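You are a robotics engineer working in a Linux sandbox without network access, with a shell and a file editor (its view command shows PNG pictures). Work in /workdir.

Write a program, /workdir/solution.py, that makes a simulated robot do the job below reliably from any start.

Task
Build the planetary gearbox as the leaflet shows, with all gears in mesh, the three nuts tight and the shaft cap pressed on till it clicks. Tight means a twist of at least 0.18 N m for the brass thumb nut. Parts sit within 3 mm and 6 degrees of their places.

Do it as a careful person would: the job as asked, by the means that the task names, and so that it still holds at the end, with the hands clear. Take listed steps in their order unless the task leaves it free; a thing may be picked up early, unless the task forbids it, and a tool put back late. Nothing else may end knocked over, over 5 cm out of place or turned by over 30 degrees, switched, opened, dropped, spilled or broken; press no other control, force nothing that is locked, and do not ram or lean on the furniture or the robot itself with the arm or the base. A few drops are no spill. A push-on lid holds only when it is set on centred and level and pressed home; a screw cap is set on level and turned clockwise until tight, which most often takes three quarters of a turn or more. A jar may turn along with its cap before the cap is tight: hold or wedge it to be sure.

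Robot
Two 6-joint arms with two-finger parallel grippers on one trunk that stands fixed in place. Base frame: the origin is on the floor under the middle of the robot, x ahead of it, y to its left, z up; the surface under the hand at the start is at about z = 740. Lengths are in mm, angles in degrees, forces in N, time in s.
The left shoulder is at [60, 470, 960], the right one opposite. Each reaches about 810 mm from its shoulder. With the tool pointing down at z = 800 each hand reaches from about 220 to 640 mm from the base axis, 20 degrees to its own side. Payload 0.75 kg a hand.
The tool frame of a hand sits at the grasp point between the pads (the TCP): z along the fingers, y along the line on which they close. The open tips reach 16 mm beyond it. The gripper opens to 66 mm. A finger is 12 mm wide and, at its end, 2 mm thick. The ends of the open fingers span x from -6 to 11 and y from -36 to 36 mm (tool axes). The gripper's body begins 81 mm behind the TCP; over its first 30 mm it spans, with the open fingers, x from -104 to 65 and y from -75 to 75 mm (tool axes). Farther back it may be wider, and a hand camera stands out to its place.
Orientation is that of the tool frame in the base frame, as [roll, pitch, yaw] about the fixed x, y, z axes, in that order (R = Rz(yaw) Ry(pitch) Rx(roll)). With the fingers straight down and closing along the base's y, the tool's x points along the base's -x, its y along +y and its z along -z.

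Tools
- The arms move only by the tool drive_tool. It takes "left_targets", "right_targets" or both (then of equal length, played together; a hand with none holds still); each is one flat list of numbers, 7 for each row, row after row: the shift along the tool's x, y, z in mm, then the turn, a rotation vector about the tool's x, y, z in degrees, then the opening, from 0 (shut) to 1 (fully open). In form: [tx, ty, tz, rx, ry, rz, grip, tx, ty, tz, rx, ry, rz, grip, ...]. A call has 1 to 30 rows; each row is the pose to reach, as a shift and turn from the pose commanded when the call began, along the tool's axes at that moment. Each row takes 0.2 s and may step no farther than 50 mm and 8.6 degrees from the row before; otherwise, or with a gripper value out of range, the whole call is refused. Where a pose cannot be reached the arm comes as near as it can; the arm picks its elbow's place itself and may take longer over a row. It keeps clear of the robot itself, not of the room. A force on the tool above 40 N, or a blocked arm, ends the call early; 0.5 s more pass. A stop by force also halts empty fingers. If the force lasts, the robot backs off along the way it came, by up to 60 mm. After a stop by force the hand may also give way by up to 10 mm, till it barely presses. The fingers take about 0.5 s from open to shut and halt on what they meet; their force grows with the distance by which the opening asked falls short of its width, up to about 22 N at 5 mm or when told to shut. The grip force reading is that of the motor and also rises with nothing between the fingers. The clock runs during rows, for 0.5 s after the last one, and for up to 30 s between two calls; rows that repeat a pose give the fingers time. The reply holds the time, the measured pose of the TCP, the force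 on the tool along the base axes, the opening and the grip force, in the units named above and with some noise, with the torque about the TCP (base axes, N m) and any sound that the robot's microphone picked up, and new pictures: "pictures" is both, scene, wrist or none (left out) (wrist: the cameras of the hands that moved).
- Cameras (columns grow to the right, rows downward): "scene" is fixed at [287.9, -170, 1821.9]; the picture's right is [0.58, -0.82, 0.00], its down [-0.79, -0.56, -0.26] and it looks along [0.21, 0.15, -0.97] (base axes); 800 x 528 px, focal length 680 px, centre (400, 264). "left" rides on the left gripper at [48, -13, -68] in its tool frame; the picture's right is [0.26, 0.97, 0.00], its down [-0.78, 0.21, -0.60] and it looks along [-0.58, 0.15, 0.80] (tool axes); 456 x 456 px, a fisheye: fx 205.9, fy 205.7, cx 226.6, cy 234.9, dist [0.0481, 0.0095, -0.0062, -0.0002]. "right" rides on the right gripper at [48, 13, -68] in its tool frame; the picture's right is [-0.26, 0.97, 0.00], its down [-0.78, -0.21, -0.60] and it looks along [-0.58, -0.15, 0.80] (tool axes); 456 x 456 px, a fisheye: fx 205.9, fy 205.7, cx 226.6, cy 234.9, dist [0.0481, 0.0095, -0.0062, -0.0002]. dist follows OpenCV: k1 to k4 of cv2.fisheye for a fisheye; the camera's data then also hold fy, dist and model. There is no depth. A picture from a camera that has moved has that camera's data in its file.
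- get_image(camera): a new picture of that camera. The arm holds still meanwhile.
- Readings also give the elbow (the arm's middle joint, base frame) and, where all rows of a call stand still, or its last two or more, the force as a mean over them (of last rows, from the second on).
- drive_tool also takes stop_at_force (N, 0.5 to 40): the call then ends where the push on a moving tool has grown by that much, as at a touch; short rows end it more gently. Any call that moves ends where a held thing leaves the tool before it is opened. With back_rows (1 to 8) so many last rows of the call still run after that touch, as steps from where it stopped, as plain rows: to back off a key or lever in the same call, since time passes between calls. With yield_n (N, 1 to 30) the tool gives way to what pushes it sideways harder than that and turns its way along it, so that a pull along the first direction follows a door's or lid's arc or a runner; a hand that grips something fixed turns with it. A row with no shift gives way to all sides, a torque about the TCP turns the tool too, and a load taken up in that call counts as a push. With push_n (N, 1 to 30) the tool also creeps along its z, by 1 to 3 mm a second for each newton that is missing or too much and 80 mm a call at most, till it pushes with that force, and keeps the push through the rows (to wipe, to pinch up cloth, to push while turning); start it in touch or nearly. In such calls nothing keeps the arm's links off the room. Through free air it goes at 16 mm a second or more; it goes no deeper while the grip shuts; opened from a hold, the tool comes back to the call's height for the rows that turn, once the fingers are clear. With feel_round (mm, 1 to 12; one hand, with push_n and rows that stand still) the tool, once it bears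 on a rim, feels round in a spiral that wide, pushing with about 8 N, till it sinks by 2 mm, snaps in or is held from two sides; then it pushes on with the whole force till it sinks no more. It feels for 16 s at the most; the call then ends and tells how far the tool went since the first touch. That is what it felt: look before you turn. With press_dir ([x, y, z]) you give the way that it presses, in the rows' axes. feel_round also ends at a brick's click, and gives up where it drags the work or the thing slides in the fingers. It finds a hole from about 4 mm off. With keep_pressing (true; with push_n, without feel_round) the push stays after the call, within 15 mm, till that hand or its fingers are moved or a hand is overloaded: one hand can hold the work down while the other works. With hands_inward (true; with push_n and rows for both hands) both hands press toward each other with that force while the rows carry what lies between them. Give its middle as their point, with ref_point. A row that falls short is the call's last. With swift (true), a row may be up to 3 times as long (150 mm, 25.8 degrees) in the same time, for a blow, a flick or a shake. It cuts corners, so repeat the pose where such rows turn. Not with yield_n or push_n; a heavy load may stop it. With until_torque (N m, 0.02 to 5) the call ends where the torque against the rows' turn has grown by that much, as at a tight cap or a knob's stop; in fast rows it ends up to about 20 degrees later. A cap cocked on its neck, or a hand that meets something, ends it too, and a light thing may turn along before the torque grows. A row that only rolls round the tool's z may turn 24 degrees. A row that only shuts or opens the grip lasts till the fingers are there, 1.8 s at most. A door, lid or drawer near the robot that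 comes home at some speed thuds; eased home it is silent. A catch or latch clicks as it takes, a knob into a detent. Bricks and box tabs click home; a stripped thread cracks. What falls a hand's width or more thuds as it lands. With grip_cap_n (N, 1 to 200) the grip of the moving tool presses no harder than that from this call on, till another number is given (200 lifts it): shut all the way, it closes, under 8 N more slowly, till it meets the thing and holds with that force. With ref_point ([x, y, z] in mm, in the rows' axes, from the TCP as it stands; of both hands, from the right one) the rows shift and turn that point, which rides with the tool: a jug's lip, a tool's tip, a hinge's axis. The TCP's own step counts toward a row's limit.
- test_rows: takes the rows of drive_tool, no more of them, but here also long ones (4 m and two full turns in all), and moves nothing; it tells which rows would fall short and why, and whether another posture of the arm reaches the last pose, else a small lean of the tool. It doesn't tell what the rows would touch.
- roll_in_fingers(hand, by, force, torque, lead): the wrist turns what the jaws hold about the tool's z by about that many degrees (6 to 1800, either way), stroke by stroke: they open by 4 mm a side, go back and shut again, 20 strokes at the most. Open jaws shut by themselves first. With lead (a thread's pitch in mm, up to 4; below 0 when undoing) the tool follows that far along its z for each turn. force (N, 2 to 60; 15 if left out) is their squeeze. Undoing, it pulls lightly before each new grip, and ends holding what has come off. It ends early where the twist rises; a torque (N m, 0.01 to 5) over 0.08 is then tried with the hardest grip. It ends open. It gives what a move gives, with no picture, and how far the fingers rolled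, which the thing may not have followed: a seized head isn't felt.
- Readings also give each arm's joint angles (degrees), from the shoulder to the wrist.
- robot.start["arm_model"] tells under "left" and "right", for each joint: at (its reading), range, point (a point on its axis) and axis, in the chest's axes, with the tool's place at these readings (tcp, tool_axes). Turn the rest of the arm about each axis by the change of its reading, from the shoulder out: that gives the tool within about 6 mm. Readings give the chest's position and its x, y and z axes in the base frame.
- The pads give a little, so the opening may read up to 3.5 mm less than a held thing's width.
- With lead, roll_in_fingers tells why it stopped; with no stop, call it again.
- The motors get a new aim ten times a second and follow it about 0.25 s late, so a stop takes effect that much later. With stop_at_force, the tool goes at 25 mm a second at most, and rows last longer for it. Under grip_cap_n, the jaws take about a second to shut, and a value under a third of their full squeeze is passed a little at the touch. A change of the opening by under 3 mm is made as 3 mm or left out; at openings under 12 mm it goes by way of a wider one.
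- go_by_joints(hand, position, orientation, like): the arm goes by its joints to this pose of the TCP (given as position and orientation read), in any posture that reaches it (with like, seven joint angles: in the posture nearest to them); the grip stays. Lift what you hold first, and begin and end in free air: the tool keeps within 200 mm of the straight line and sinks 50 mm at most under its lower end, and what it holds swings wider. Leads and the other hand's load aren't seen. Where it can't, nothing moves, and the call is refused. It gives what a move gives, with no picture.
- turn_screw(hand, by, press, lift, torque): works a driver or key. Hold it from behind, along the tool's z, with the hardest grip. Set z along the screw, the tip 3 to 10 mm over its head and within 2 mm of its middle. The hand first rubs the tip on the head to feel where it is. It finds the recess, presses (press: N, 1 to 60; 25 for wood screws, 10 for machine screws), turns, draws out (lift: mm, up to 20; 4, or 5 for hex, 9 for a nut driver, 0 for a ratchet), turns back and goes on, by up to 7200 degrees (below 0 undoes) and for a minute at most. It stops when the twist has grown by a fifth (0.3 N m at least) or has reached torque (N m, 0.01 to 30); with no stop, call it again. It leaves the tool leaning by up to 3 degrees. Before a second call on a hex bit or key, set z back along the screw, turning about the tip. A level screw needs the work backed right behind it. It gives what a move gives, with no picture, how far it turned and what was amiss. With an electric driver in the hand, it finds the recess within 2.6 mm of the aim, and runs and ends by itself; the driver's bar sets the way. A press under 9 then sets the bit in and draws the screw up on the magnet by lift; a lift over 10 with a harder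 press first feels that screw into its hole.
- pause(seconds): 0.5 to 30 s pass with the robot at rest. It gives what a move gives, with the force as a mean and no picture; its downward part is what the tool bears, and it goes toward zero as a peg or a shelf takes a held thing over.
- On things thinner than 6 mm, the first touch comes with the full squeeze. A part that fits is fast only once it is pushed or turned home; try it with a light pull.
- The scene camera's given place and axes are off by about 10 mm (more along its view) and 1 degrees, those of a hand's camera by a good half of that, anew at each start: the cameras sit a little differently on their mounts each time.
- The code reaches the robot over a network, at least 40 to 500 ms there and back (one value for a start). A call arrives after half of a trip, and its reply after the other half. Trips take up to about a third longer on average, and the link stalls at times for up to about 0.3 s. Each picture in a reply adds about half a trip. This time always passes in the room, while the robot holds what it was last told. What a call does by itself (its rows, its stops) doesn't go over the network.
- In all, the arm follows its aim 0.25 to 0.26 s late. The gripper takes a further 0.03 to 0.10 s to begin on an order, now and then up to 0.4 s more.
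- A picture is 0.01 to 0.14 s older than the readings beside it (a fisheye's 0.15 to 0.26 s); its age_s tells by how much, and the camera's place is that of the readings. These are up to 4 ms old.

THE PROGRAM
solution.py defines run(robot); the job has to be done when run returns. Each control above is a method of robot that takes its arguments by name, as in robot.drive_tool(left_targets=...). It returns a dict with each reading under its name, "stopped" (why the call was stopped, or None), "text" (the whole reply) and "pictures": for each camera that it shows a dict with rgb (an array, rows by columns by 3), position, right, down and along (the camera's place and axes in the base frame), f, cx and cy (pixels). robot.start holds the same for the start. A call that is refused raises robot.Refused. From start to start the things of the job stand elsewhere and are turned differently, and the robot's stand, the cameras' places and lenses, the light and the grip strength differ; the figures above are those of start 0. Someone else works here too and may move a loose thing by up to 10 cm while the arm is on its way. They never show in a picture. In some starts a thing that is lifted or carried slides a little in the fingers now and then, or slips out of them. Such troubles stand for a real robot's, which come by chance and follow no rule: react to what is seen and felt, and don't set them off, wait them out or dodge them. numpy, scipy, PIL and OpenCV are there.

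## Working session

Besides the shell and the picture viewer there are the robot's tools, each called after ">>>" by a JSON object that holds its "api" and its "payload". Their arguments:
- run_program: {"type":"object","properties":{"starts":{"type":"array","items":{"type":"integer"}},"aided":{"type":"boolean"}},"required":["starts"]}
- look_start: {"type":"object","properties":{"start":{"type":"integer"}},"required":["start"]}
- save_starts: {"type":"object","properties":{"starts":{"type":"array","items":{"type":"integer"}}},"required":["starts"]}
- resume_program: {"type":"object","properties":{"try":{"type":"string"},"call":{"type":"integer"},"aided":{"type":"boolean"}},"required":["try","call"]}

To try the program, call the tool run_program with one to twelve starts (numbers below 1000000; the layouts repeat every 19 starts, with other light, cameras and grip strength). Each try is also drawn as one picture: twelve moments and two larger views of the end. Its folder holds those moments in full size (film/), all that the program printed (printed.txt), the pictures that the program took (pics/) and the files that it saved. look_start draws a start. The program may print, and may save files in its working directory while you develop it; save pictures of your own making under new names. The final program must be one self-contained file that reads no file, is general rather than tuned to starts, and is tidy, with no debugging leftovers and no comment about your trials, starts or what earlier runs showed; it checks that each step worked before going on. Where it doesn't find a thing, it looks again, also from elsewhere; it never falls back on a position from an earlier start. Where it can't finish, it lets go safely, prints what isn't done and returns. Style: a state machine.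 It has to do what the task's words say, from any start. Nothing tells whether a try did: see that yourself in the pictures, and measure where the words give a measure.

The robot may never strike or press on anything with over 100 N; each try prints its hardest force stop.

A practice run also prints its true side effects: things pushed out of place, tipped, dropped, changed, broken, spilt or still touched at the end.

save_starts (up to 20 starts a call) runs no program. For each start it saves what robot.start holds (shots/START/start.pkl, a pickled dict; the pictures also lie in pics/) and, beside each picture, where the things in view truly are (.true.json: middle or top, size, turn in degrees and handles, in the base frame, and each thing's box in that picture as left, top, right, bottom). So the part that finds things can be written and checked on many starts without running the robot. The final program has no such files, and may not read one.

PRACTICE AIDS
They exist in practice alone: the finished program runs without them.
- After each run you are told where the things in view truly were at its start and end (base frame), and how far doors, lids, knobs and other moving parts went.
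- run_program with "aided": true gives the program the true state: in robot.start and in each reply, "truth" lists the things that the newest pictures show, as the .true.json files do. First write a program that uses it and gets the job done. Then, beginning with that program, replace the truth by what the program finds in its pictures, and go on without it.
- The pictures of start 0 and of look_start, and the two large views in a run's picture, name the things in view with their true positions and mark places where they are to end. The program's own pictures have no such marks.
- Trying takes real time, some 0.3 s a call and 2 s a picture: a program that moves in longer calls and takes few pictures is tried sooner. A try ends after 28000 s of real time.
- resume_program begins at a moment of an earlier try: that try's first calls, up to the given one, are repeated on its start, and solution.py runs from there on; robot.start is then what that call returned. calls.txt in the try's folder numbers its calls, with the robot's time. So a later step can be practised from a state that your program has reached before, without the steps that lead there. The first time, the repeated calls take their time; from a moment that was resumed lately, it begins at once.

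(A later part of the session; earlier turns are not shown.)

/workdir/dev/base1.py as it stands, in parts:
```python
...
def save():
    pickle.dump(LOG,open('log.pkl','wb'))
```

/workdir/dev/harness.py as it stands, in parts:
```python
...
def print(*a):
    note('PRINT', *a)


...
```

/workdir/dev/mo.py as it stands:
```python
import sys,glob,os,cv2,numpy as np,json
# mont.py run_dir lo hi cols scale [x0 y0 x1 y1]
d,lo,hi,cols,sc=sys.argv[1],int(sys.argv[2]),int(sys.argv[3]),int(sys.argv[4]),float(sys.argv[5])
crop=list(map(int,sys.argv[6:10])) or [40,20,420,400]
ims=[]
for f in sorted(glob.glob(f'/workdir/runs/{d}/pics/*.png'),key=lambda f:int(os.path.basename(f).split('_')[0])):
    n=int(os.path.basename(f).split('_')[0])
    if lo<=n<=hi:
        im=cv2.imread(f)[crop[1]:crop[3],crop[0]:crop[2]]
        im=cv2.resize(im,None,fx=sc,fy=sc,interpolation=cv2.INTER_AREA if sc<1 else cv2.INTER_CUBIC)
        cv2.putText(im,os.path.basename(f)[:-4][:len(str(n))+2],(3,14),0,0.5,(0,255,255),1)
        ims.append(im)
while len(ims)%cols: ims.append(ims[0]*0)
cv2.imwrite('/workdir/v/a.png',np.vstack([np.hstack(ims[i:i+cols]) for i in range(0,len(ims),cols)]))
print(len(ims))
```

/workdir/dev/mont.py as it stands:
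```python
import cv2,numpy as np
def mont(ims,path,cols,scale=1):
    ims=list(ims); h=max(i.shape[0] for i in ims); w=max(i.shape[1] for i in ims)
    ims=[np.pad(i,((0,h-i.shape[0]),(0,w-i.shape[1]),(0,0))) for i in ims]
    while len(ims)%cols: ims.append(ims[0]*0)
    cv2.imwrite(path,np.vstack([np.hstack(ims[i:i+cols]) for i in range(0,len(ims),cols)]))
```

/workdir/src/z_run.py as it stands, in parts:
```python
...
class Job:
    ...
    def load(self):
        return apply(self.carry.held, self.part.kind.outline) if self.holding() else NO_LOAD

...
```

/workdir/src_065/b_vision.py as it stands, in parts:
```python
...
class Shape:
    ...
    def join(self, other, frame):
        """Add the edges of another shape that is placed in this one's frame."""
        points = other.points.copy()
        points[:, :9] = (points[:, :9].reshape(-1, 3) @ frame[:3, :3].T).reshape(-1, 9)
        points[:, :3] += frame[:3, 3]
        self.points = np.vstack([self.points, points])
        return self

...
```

```bash
cd /workdir; python3 - <<'E'
import glob,json,os,numpy as np
out=[];prev=None
for f in sorted(glob.glob('runs/067_start1037/pics/*.json'),key=lambda f:int(os.path.basename(f).split('_')[0])):
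    j=json.load(open(f)); n=os.path.basename(f)[:-5]; p=np.array(j['position'])
    if prev is not None and np.linalg.norm(p-prev)<14 and out: out[-1][1]=n; out[-1][2]+=1
    else: out.append([n,n,1,p.round()])
    prev=p
print([(a,b,c) for a,b,c,d in out if c>5]); print(' '.join(a for a,b,c,d in out if int(a.split('_')[0])>1000))
E
sed -n 316,362p src/z_run.py; sed -n 135,252p src/z_run.py
```

```text
[('690_left', '841_left', 20), ('939_left', '1087_left', 21)]
1094_left 1096_right 1097_right 1098_right 1099_right 1100_right 1114_right 1115_right 1128_left 1129_left 1130_left 1131_left 1138_left 1139_left 1141_left 1155_left 1156_left 1157_left 1166_left 1170_left 1172_left 1173_left 1174_left 1175_left 1176_left 1184_left 1186_left 1202_left 1204_left 1228_left 1230_left 1257_left 1267_left 1268_left 1269_left 1270_left 1278_left 1279_left 1281_left 1299_left 1301_left 1313_left 1315_left 1336_left 1338_left 1353_left 1362_left 1363_left 1364_left 1365_left 1366_left 1370_left 1371_left 1373_left 1384_left 1385_left 1386_left 1388_left 1397_left 1399_left 1400_left 1402_left 1424_left 1426_left 1446_left 1448_left 1472_left 1483_left 1484_left 1485_left 1486_left 1487_left 1494_left 1495_left 1497_left 1516_left 1518_left 1536_left 1538_left 1553_left 1554_left 1555_left 1565_left 1566_left 1567_left 1568_left 1570_left

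    def insert(self):
        hand, carry, part, seat, work = self.hand, self.carry, self.part, self.seat, self.work
        mouth, bottom = (apply(frame, -part.kind.depth * UP) for frame in work.seat_frames(seat))
        pecks = self.count("peck")
        aside = 0.7 * (pecks > 2) * toward(110.0 * pecks)
        foot = apply(carry.held, -part.kind.depth * UP)
        off = apply(hand.tool, foot) - mouth
        if length(off[:2]) > 7 or off[2] < seat.rim:
            return self.setback("it is not above its seat", self.hover)
        self.count("at seat")
        rise = feel_in(hand, foot, mouth + aside, bottom, seat)
        if not self.holding():
            raise Trouble("it has slipped out of the fingers")
        if rise > seat.entered:
            hand.relax()
            hand.move(raised(hand.tool, 8), pace=8)
            if part.kind is CRANK and pecks > 1 and rise < 13:
                work.turn_sun(1)
            return self.hover if pecks % 4 else self.setback("it does not go in", self.put_aside)
        if self.first_turn:
            axis = pose(apply(hand.tool, foot))
            hand.sweep([spun(axis, -angle) @ inverse(axis) @ hand.tool for angle in np.linspace(0, self.first_turn, 7)], 0.0)
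        self.let_go()
        return self.check

    def check(self):
        """See that the part which was let go sits where it should."""
        part, seat, work, kind = self.part, self.seat, self.work, self.seat.kind
        yaw = yaw_of(part.frame)
        shots = self.views(work.seat_frames(seat)[1][:3, 3], self.hand.side_of_wrist)
        if not work.align(shots, part):
            return self.setback("the base is not where it was", self.find_base)
        mouth, rest = work.seat_frames(seat)  # dev
        mouth = work.seat_frames(seat)[0]
        starts = [start for rise in np.arange(0, seat.rim + 3, 5.0) for start in tooth_phases(kind, pose(mouth[:3, 3] + rise * UP, about_z(yaw)))]
        fit = best_fit(shots, kind, starts, work.solids(part), min(3.0, (kind.radius / 14) ** 2), (5, 3, 2, 1.5, 1.5))
        if fit.share < 0.65 or not work.sits_right(seat, fit.frame):
            perched = measure(kind, shots, pose(mouth[:3, 3] + (seat.rim / 2 + 2) * UP, about_z(yaw)), work.solids(part))
            fit = perched if perched.count > 1.15 * fit.count + 5 else fit
        off = apply(inverse(rest), fit.frame[:3, 3])  # dev
        for shot in shots:  # dev
            shot.marks.append((kind.shape, fit.frame, work.solids(part)))  # dev
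        note('  result', off, 'lean', lean_of(fit.frame), 'yaw', yaw_of(fit.frame), fit.share, fit.count)  # dev
        if fit.share < 0.4:
            return self.setback("it is not in its seat", self.search)
        part.kind, part.frame = kind, fit.frame
        left, right = (hand.from_robot((500, 0, 750)) for hand in self.hands)
        if length((left - right)[:2]) > 45:
            raise Trouble("the two cameras place the base differently")
        self.calibrated = True
        return self.survey

    def survey(self):
        """Look over the whole worktop and list the loose parts."""
        shots, work = [], self.work
        if self.count("survey") % 2 == 0:
            work.decoys = NO_DRUMS
        for hand in self.hands:
            self.use(hand)
            hand.opening = FULL_GAP
            for x, y in SURVEY_SPOTS:
                place = work.base[:3, 3] + about_z(yaw_of(hand.shoulder)) @ (x, hand.sign * y, 0) + 12 * self.setbacks * toward(110.0 * self.setbacks)
                shots.append(hand.peek(hand.view_pose(place, 125), work.drums()))
        work.take_stock(shots)
        return self.choose

    def choose(self):
        """Pick the loose part that is handiest for the next seat."""
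        parts = self.work.loose(self.seat.kind)
        if not parts:
            return self.setback("none is in sight", self.survey)
        carries = [self.plan(part, relay=False) for part in parts]
        self.part = parts[np.argmin([(carry.cost if carry else NO_WAY_COST) + length(part.place) / 100 for part, carry in zip(parts, carries)])]
        return self.locate

    def locate(self):
        """Measure the part from close by, with the hand that is to take it."""
        part, work = self.part, self.work
        carry = self.plan(part)
        hand = carry.hand if carry else self.nearest_hand(part.place)
        self.use(hand)
        shots = self.views(part.place, np.sign(hand.joints_for(part.frame @ carry.hold.tool)[5]) if carry else hand.side_of_wrist)
        found = work.look_for(part, shots, 130)
        if not found:
            return self.setback("it is not where it was", self.search)
        score, seen = max(found, key=lambda pair: pair[0] - length((pair[1].place - part.middle)[:2]) / 250)
        rough = seen.frame
        note('  sighted', seen.kind.name, score, rough[:3, 3])  # dev
        if length((seen.place - part.middle)[:2]) > 22 or seen.kind is not part.kind:
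            if score < 0.3:
                return self.setback("it is not where it was", self.search)
            part.kind, part.frame = seen.kind, rough
            return self.setback("it has been moved", self.locate)
        fit = measure(part.kind, shots, shifted(rough, max(0, part.place[2] - rough[2, 3] - 8) * UP), work.solids(part))
        for shot in shots:  # dev
            shot.marks.append((part.kind.shape, fit.frame))  # dev
        note('  measured', fit.frame[:3, 3], 'lean', lean_of(fit.frame), 'yaw', yaw_of(fit.frame), fit.share, fit.count)  # dev
        built_in = any(length(fit.frame[:3, 3] - other.place) < 2 * other.kind.radius - 1 for other in work.seated(part.kind))
        if fit.share < 0.45 or built_in:
            if fit.share < 0.38 or built_in or self.count("unclear") % 2 == 0:
                work.decoys = np.vstack([work.decoys, (*rough[:3, 3], 10.0)])
            return self.setback("what lies there does not look like it", self.search)
        part.frame = fit.frame
        self.carry = self.plan(part)
        if self.carry is None:
            return self.setback("neither hand can take it", self.search)
        return self.locate if self.carry.hand is not hand and self.count("other hand") % 2 else self.take

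    def search(self):
        """Look round the place where the part was last known, from higher up."""
        part, work = self.part, self.work
        self.use(self.nearest_hand(part.place))
        hand = self.hand
        hand.opening, self.carry = FULL_GAP, None
        shots = [hand.peek(hand.view_pose(part.place + 70 * toward(hand.bearing_to(part.place) + angle + 25 * self.setbacks), 140), work.drums(part))
                 for angle in (180, 70, -70)]
        found = work.look_for(part, shots, 220)
        note('  search', *['%.2f@%d,%d' % (score, *seen.place[:2]) + seen.kind.name[0] for score, seen in found[:3]])  # dev
        searches, spares = self.count("search"), work.spares[part.sort]
        if spares and spares[0][0] > max([score for score, _ in found], default=0) and not part.carried:
            found = [spares.pop(0)]
        if found and found[0][0] > (0.16 if part.carried else 0.22) and searches % 3:
            part.kind, part.frame = found[0][1].kind, found[0][1].frame
            return self.locate
        return self.check if self.tries["at seat"] and searches % 2 else self.survey

    def take(self):
        part, carry, work = self.part, self.carry, self.work
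        self.use(carry.hand)
        hand, kind = self.hand, part.kind
        note('  carry', hand.side, carry.cost, 'relay' * carry.relay, carry.goal[:3, 3].round(), 'lean', carry.hold.lean, 'width', carry.hold.width,  # dev
             hand.joints_for(part.frame @ carry.hold.tool).round(), hand.joints_for(carry.goal @ carry.hold.tool).round())  # dev
        hand.opening = min(FULL_GAP, carry.hold.width + TAKING_ROOM)
        part.failed_grips.append((part.frame @ carry.hold.tool)[:3, 1])
        top = part.drums[:, 2].max() - apply(part.frame @ carry.hold.tool, CORNER)[2]
        self.see_loose(hand.travel(raised(part.frame @ carry.hold.tool, np.clip(top, 9, 40) + 16), work.drums(), look=True))
        for attempt in range(2):
            if attempt:
                hand.move(raised(hand.tool, 10), raised(hand.tool, 25), pace=12)
            self.see_loose(hand.move(raised(part.frame @ carry.hold.tool, 11), pace=12, look=True))
            above = hand.settle(CORNER, apply(part.frame @ carry.hold.tool, CORNER), 2.5 * (kind is FALLEN))
            note('  beside', above)  # dev
            if abs(above) < 1.8:
                break
        if above > 3:
            raise Trouble("the fingers do not get down beside it")
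        hand.grip(0)
        carry.held = carry.taken = inverse(hand.tool) @ part.frame
        if kind is FALLEN:
            carry.held = carry.taken = carry.held @ pose(axes=about_z(wrap(carry.hold.azimuth, 90)))
        carry.held[1, 3] -= apply(carry.held, carry.hold.point)[1]
        note('  gripped', above, hand.gap)  # dev
        if not self.holding():
            raise Trouble("the fingers have not got it")
        if kind is FALLEN and not carry.relay:
            carry.stand_up(part)
        self.tries["at seat"], carry.source, part.carried = 0, part.frame, True
        hand.heard = hand.partner.heard = ""
        hand.move(raised(hand.tool, 8), hand.lifted(hand.tool, 25), pace=8)
        self.see_held(hand.move(hand.lifted(hand.tool, 15), look=True))
        if not self.holding():
            raise Trouble("it has slipped out of the fingers")
        return self.lay_down if carry.relay else self.hover
```

View /workdir/runs/067_start1037/film.png

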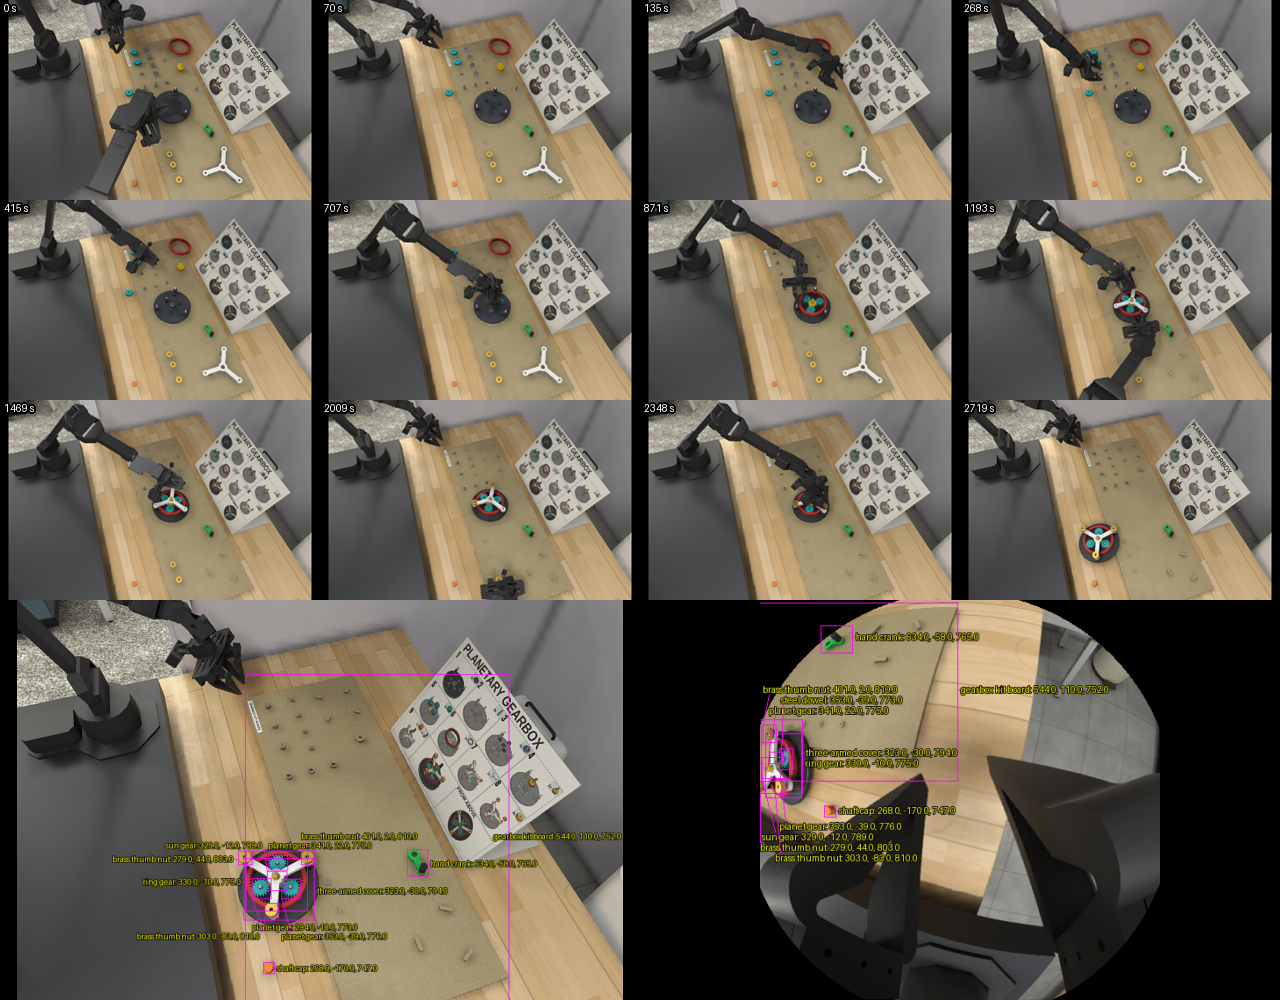

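```bash
cd /workdir; python3 dev/mo.py 067_start1037 1480 1570 6 0.66 40 20 420 400; python3 - <<'E'
from PIL import Image, ImageDraw
import glob
S=[s for s in range(1036,1046)]
W=Image.new('RGB',(5*320,2*300))
for i,s in enumerate(S):
    fs=sorted(glob.glob(f'runs/067_start{s}/film/*'))
    im=Image.open(fs[-1]).convert('RGB'); w,h=im.size
    im=im.crop((int(w*.32),int(h*.24),int(w*.66),int(h*.75))).resize((320,300),Image.LANCZOS)
    ImageDraw.Draw(im).text((4,4),str(s),fill=(255,0,0))
    W.paste(im,(320*(i%5),300*(i//5)))
W.save('v/ends067.png')
E
cmp solution.py runs/067_start1036/solution.py && echo "same as tested"; grep -n -i -E "open\(|truth|pickle|# dev|note\(" solution.py; head -20 solution.py
```

```text
24
same as tested
import collections
import functools

import cv2
import numpy as np
from scipy import ndimage
from scipy.spatial import ConvexHull
from scipy.spatial.distance import cdist
from scipy.spatial.transform import Rotation

# --------------------------------------------------------------------------------------
# Poses (4 x 4 matrices, mm and degrees) and the kinematics of an arm
# --------------------------------------------------------------------------------------
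UP = np.array([0.0, 0.0, 1.0])
UPPER_ARM = np.array([59.55, 0.0, 300.0])
FOREARM = 300.0
WRIST_TO_TCP = 199.75
JOINT_LOW = np.array([-170.0, -100.0, 16.0, -170.0, 7.0, -172.0])
JOINT_HIGH = np.array([170.0, 72.0, 170.0, 170.0, 122.0, 172.0])
```

View /workdir/v/a.png

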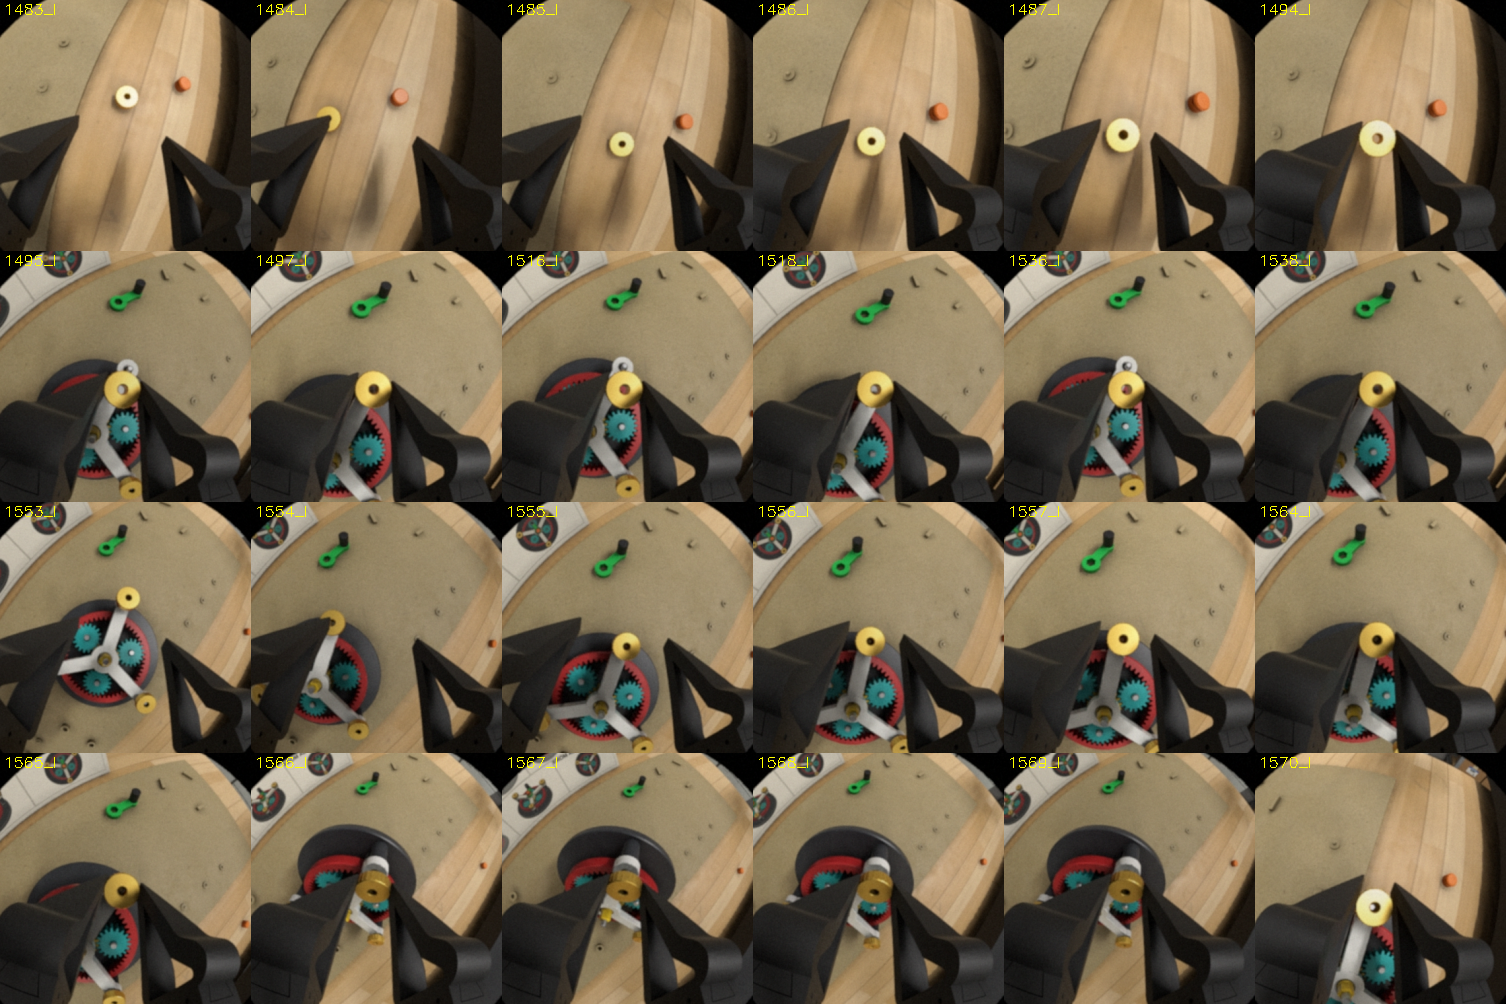

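View /workdir/v/ends067.png

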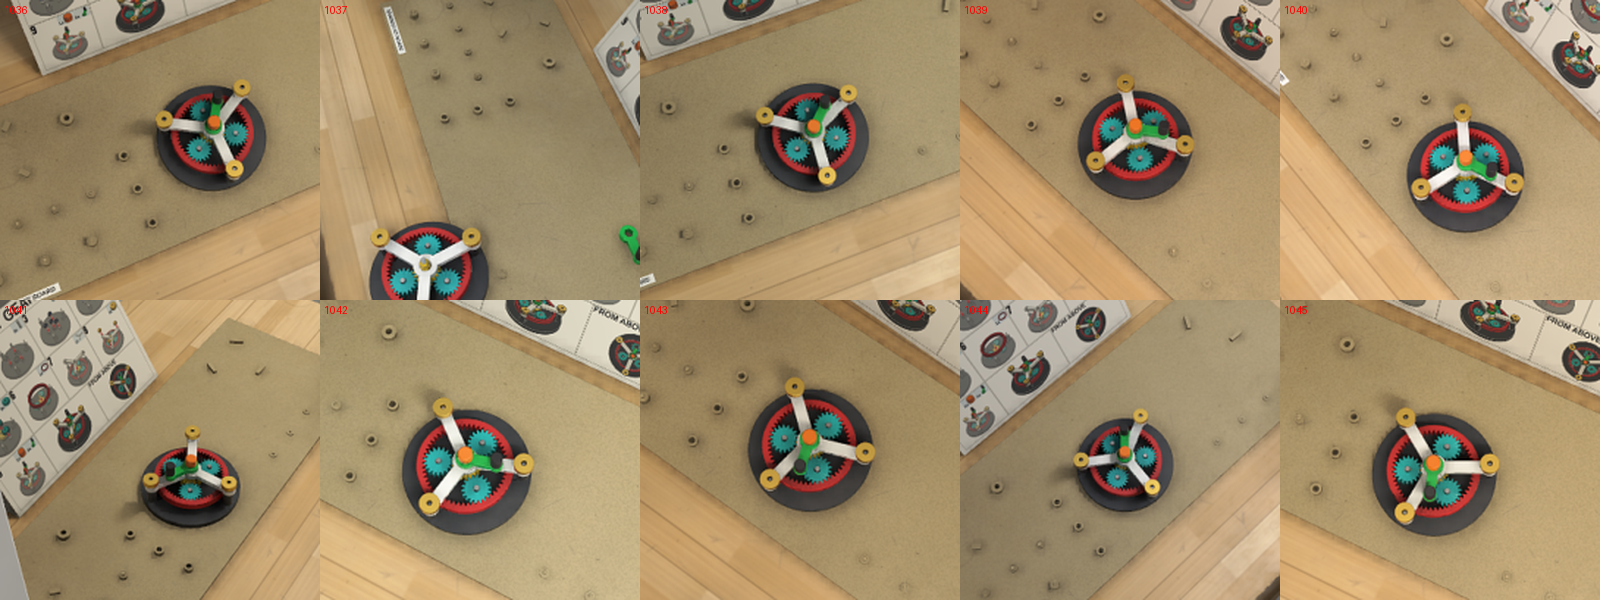

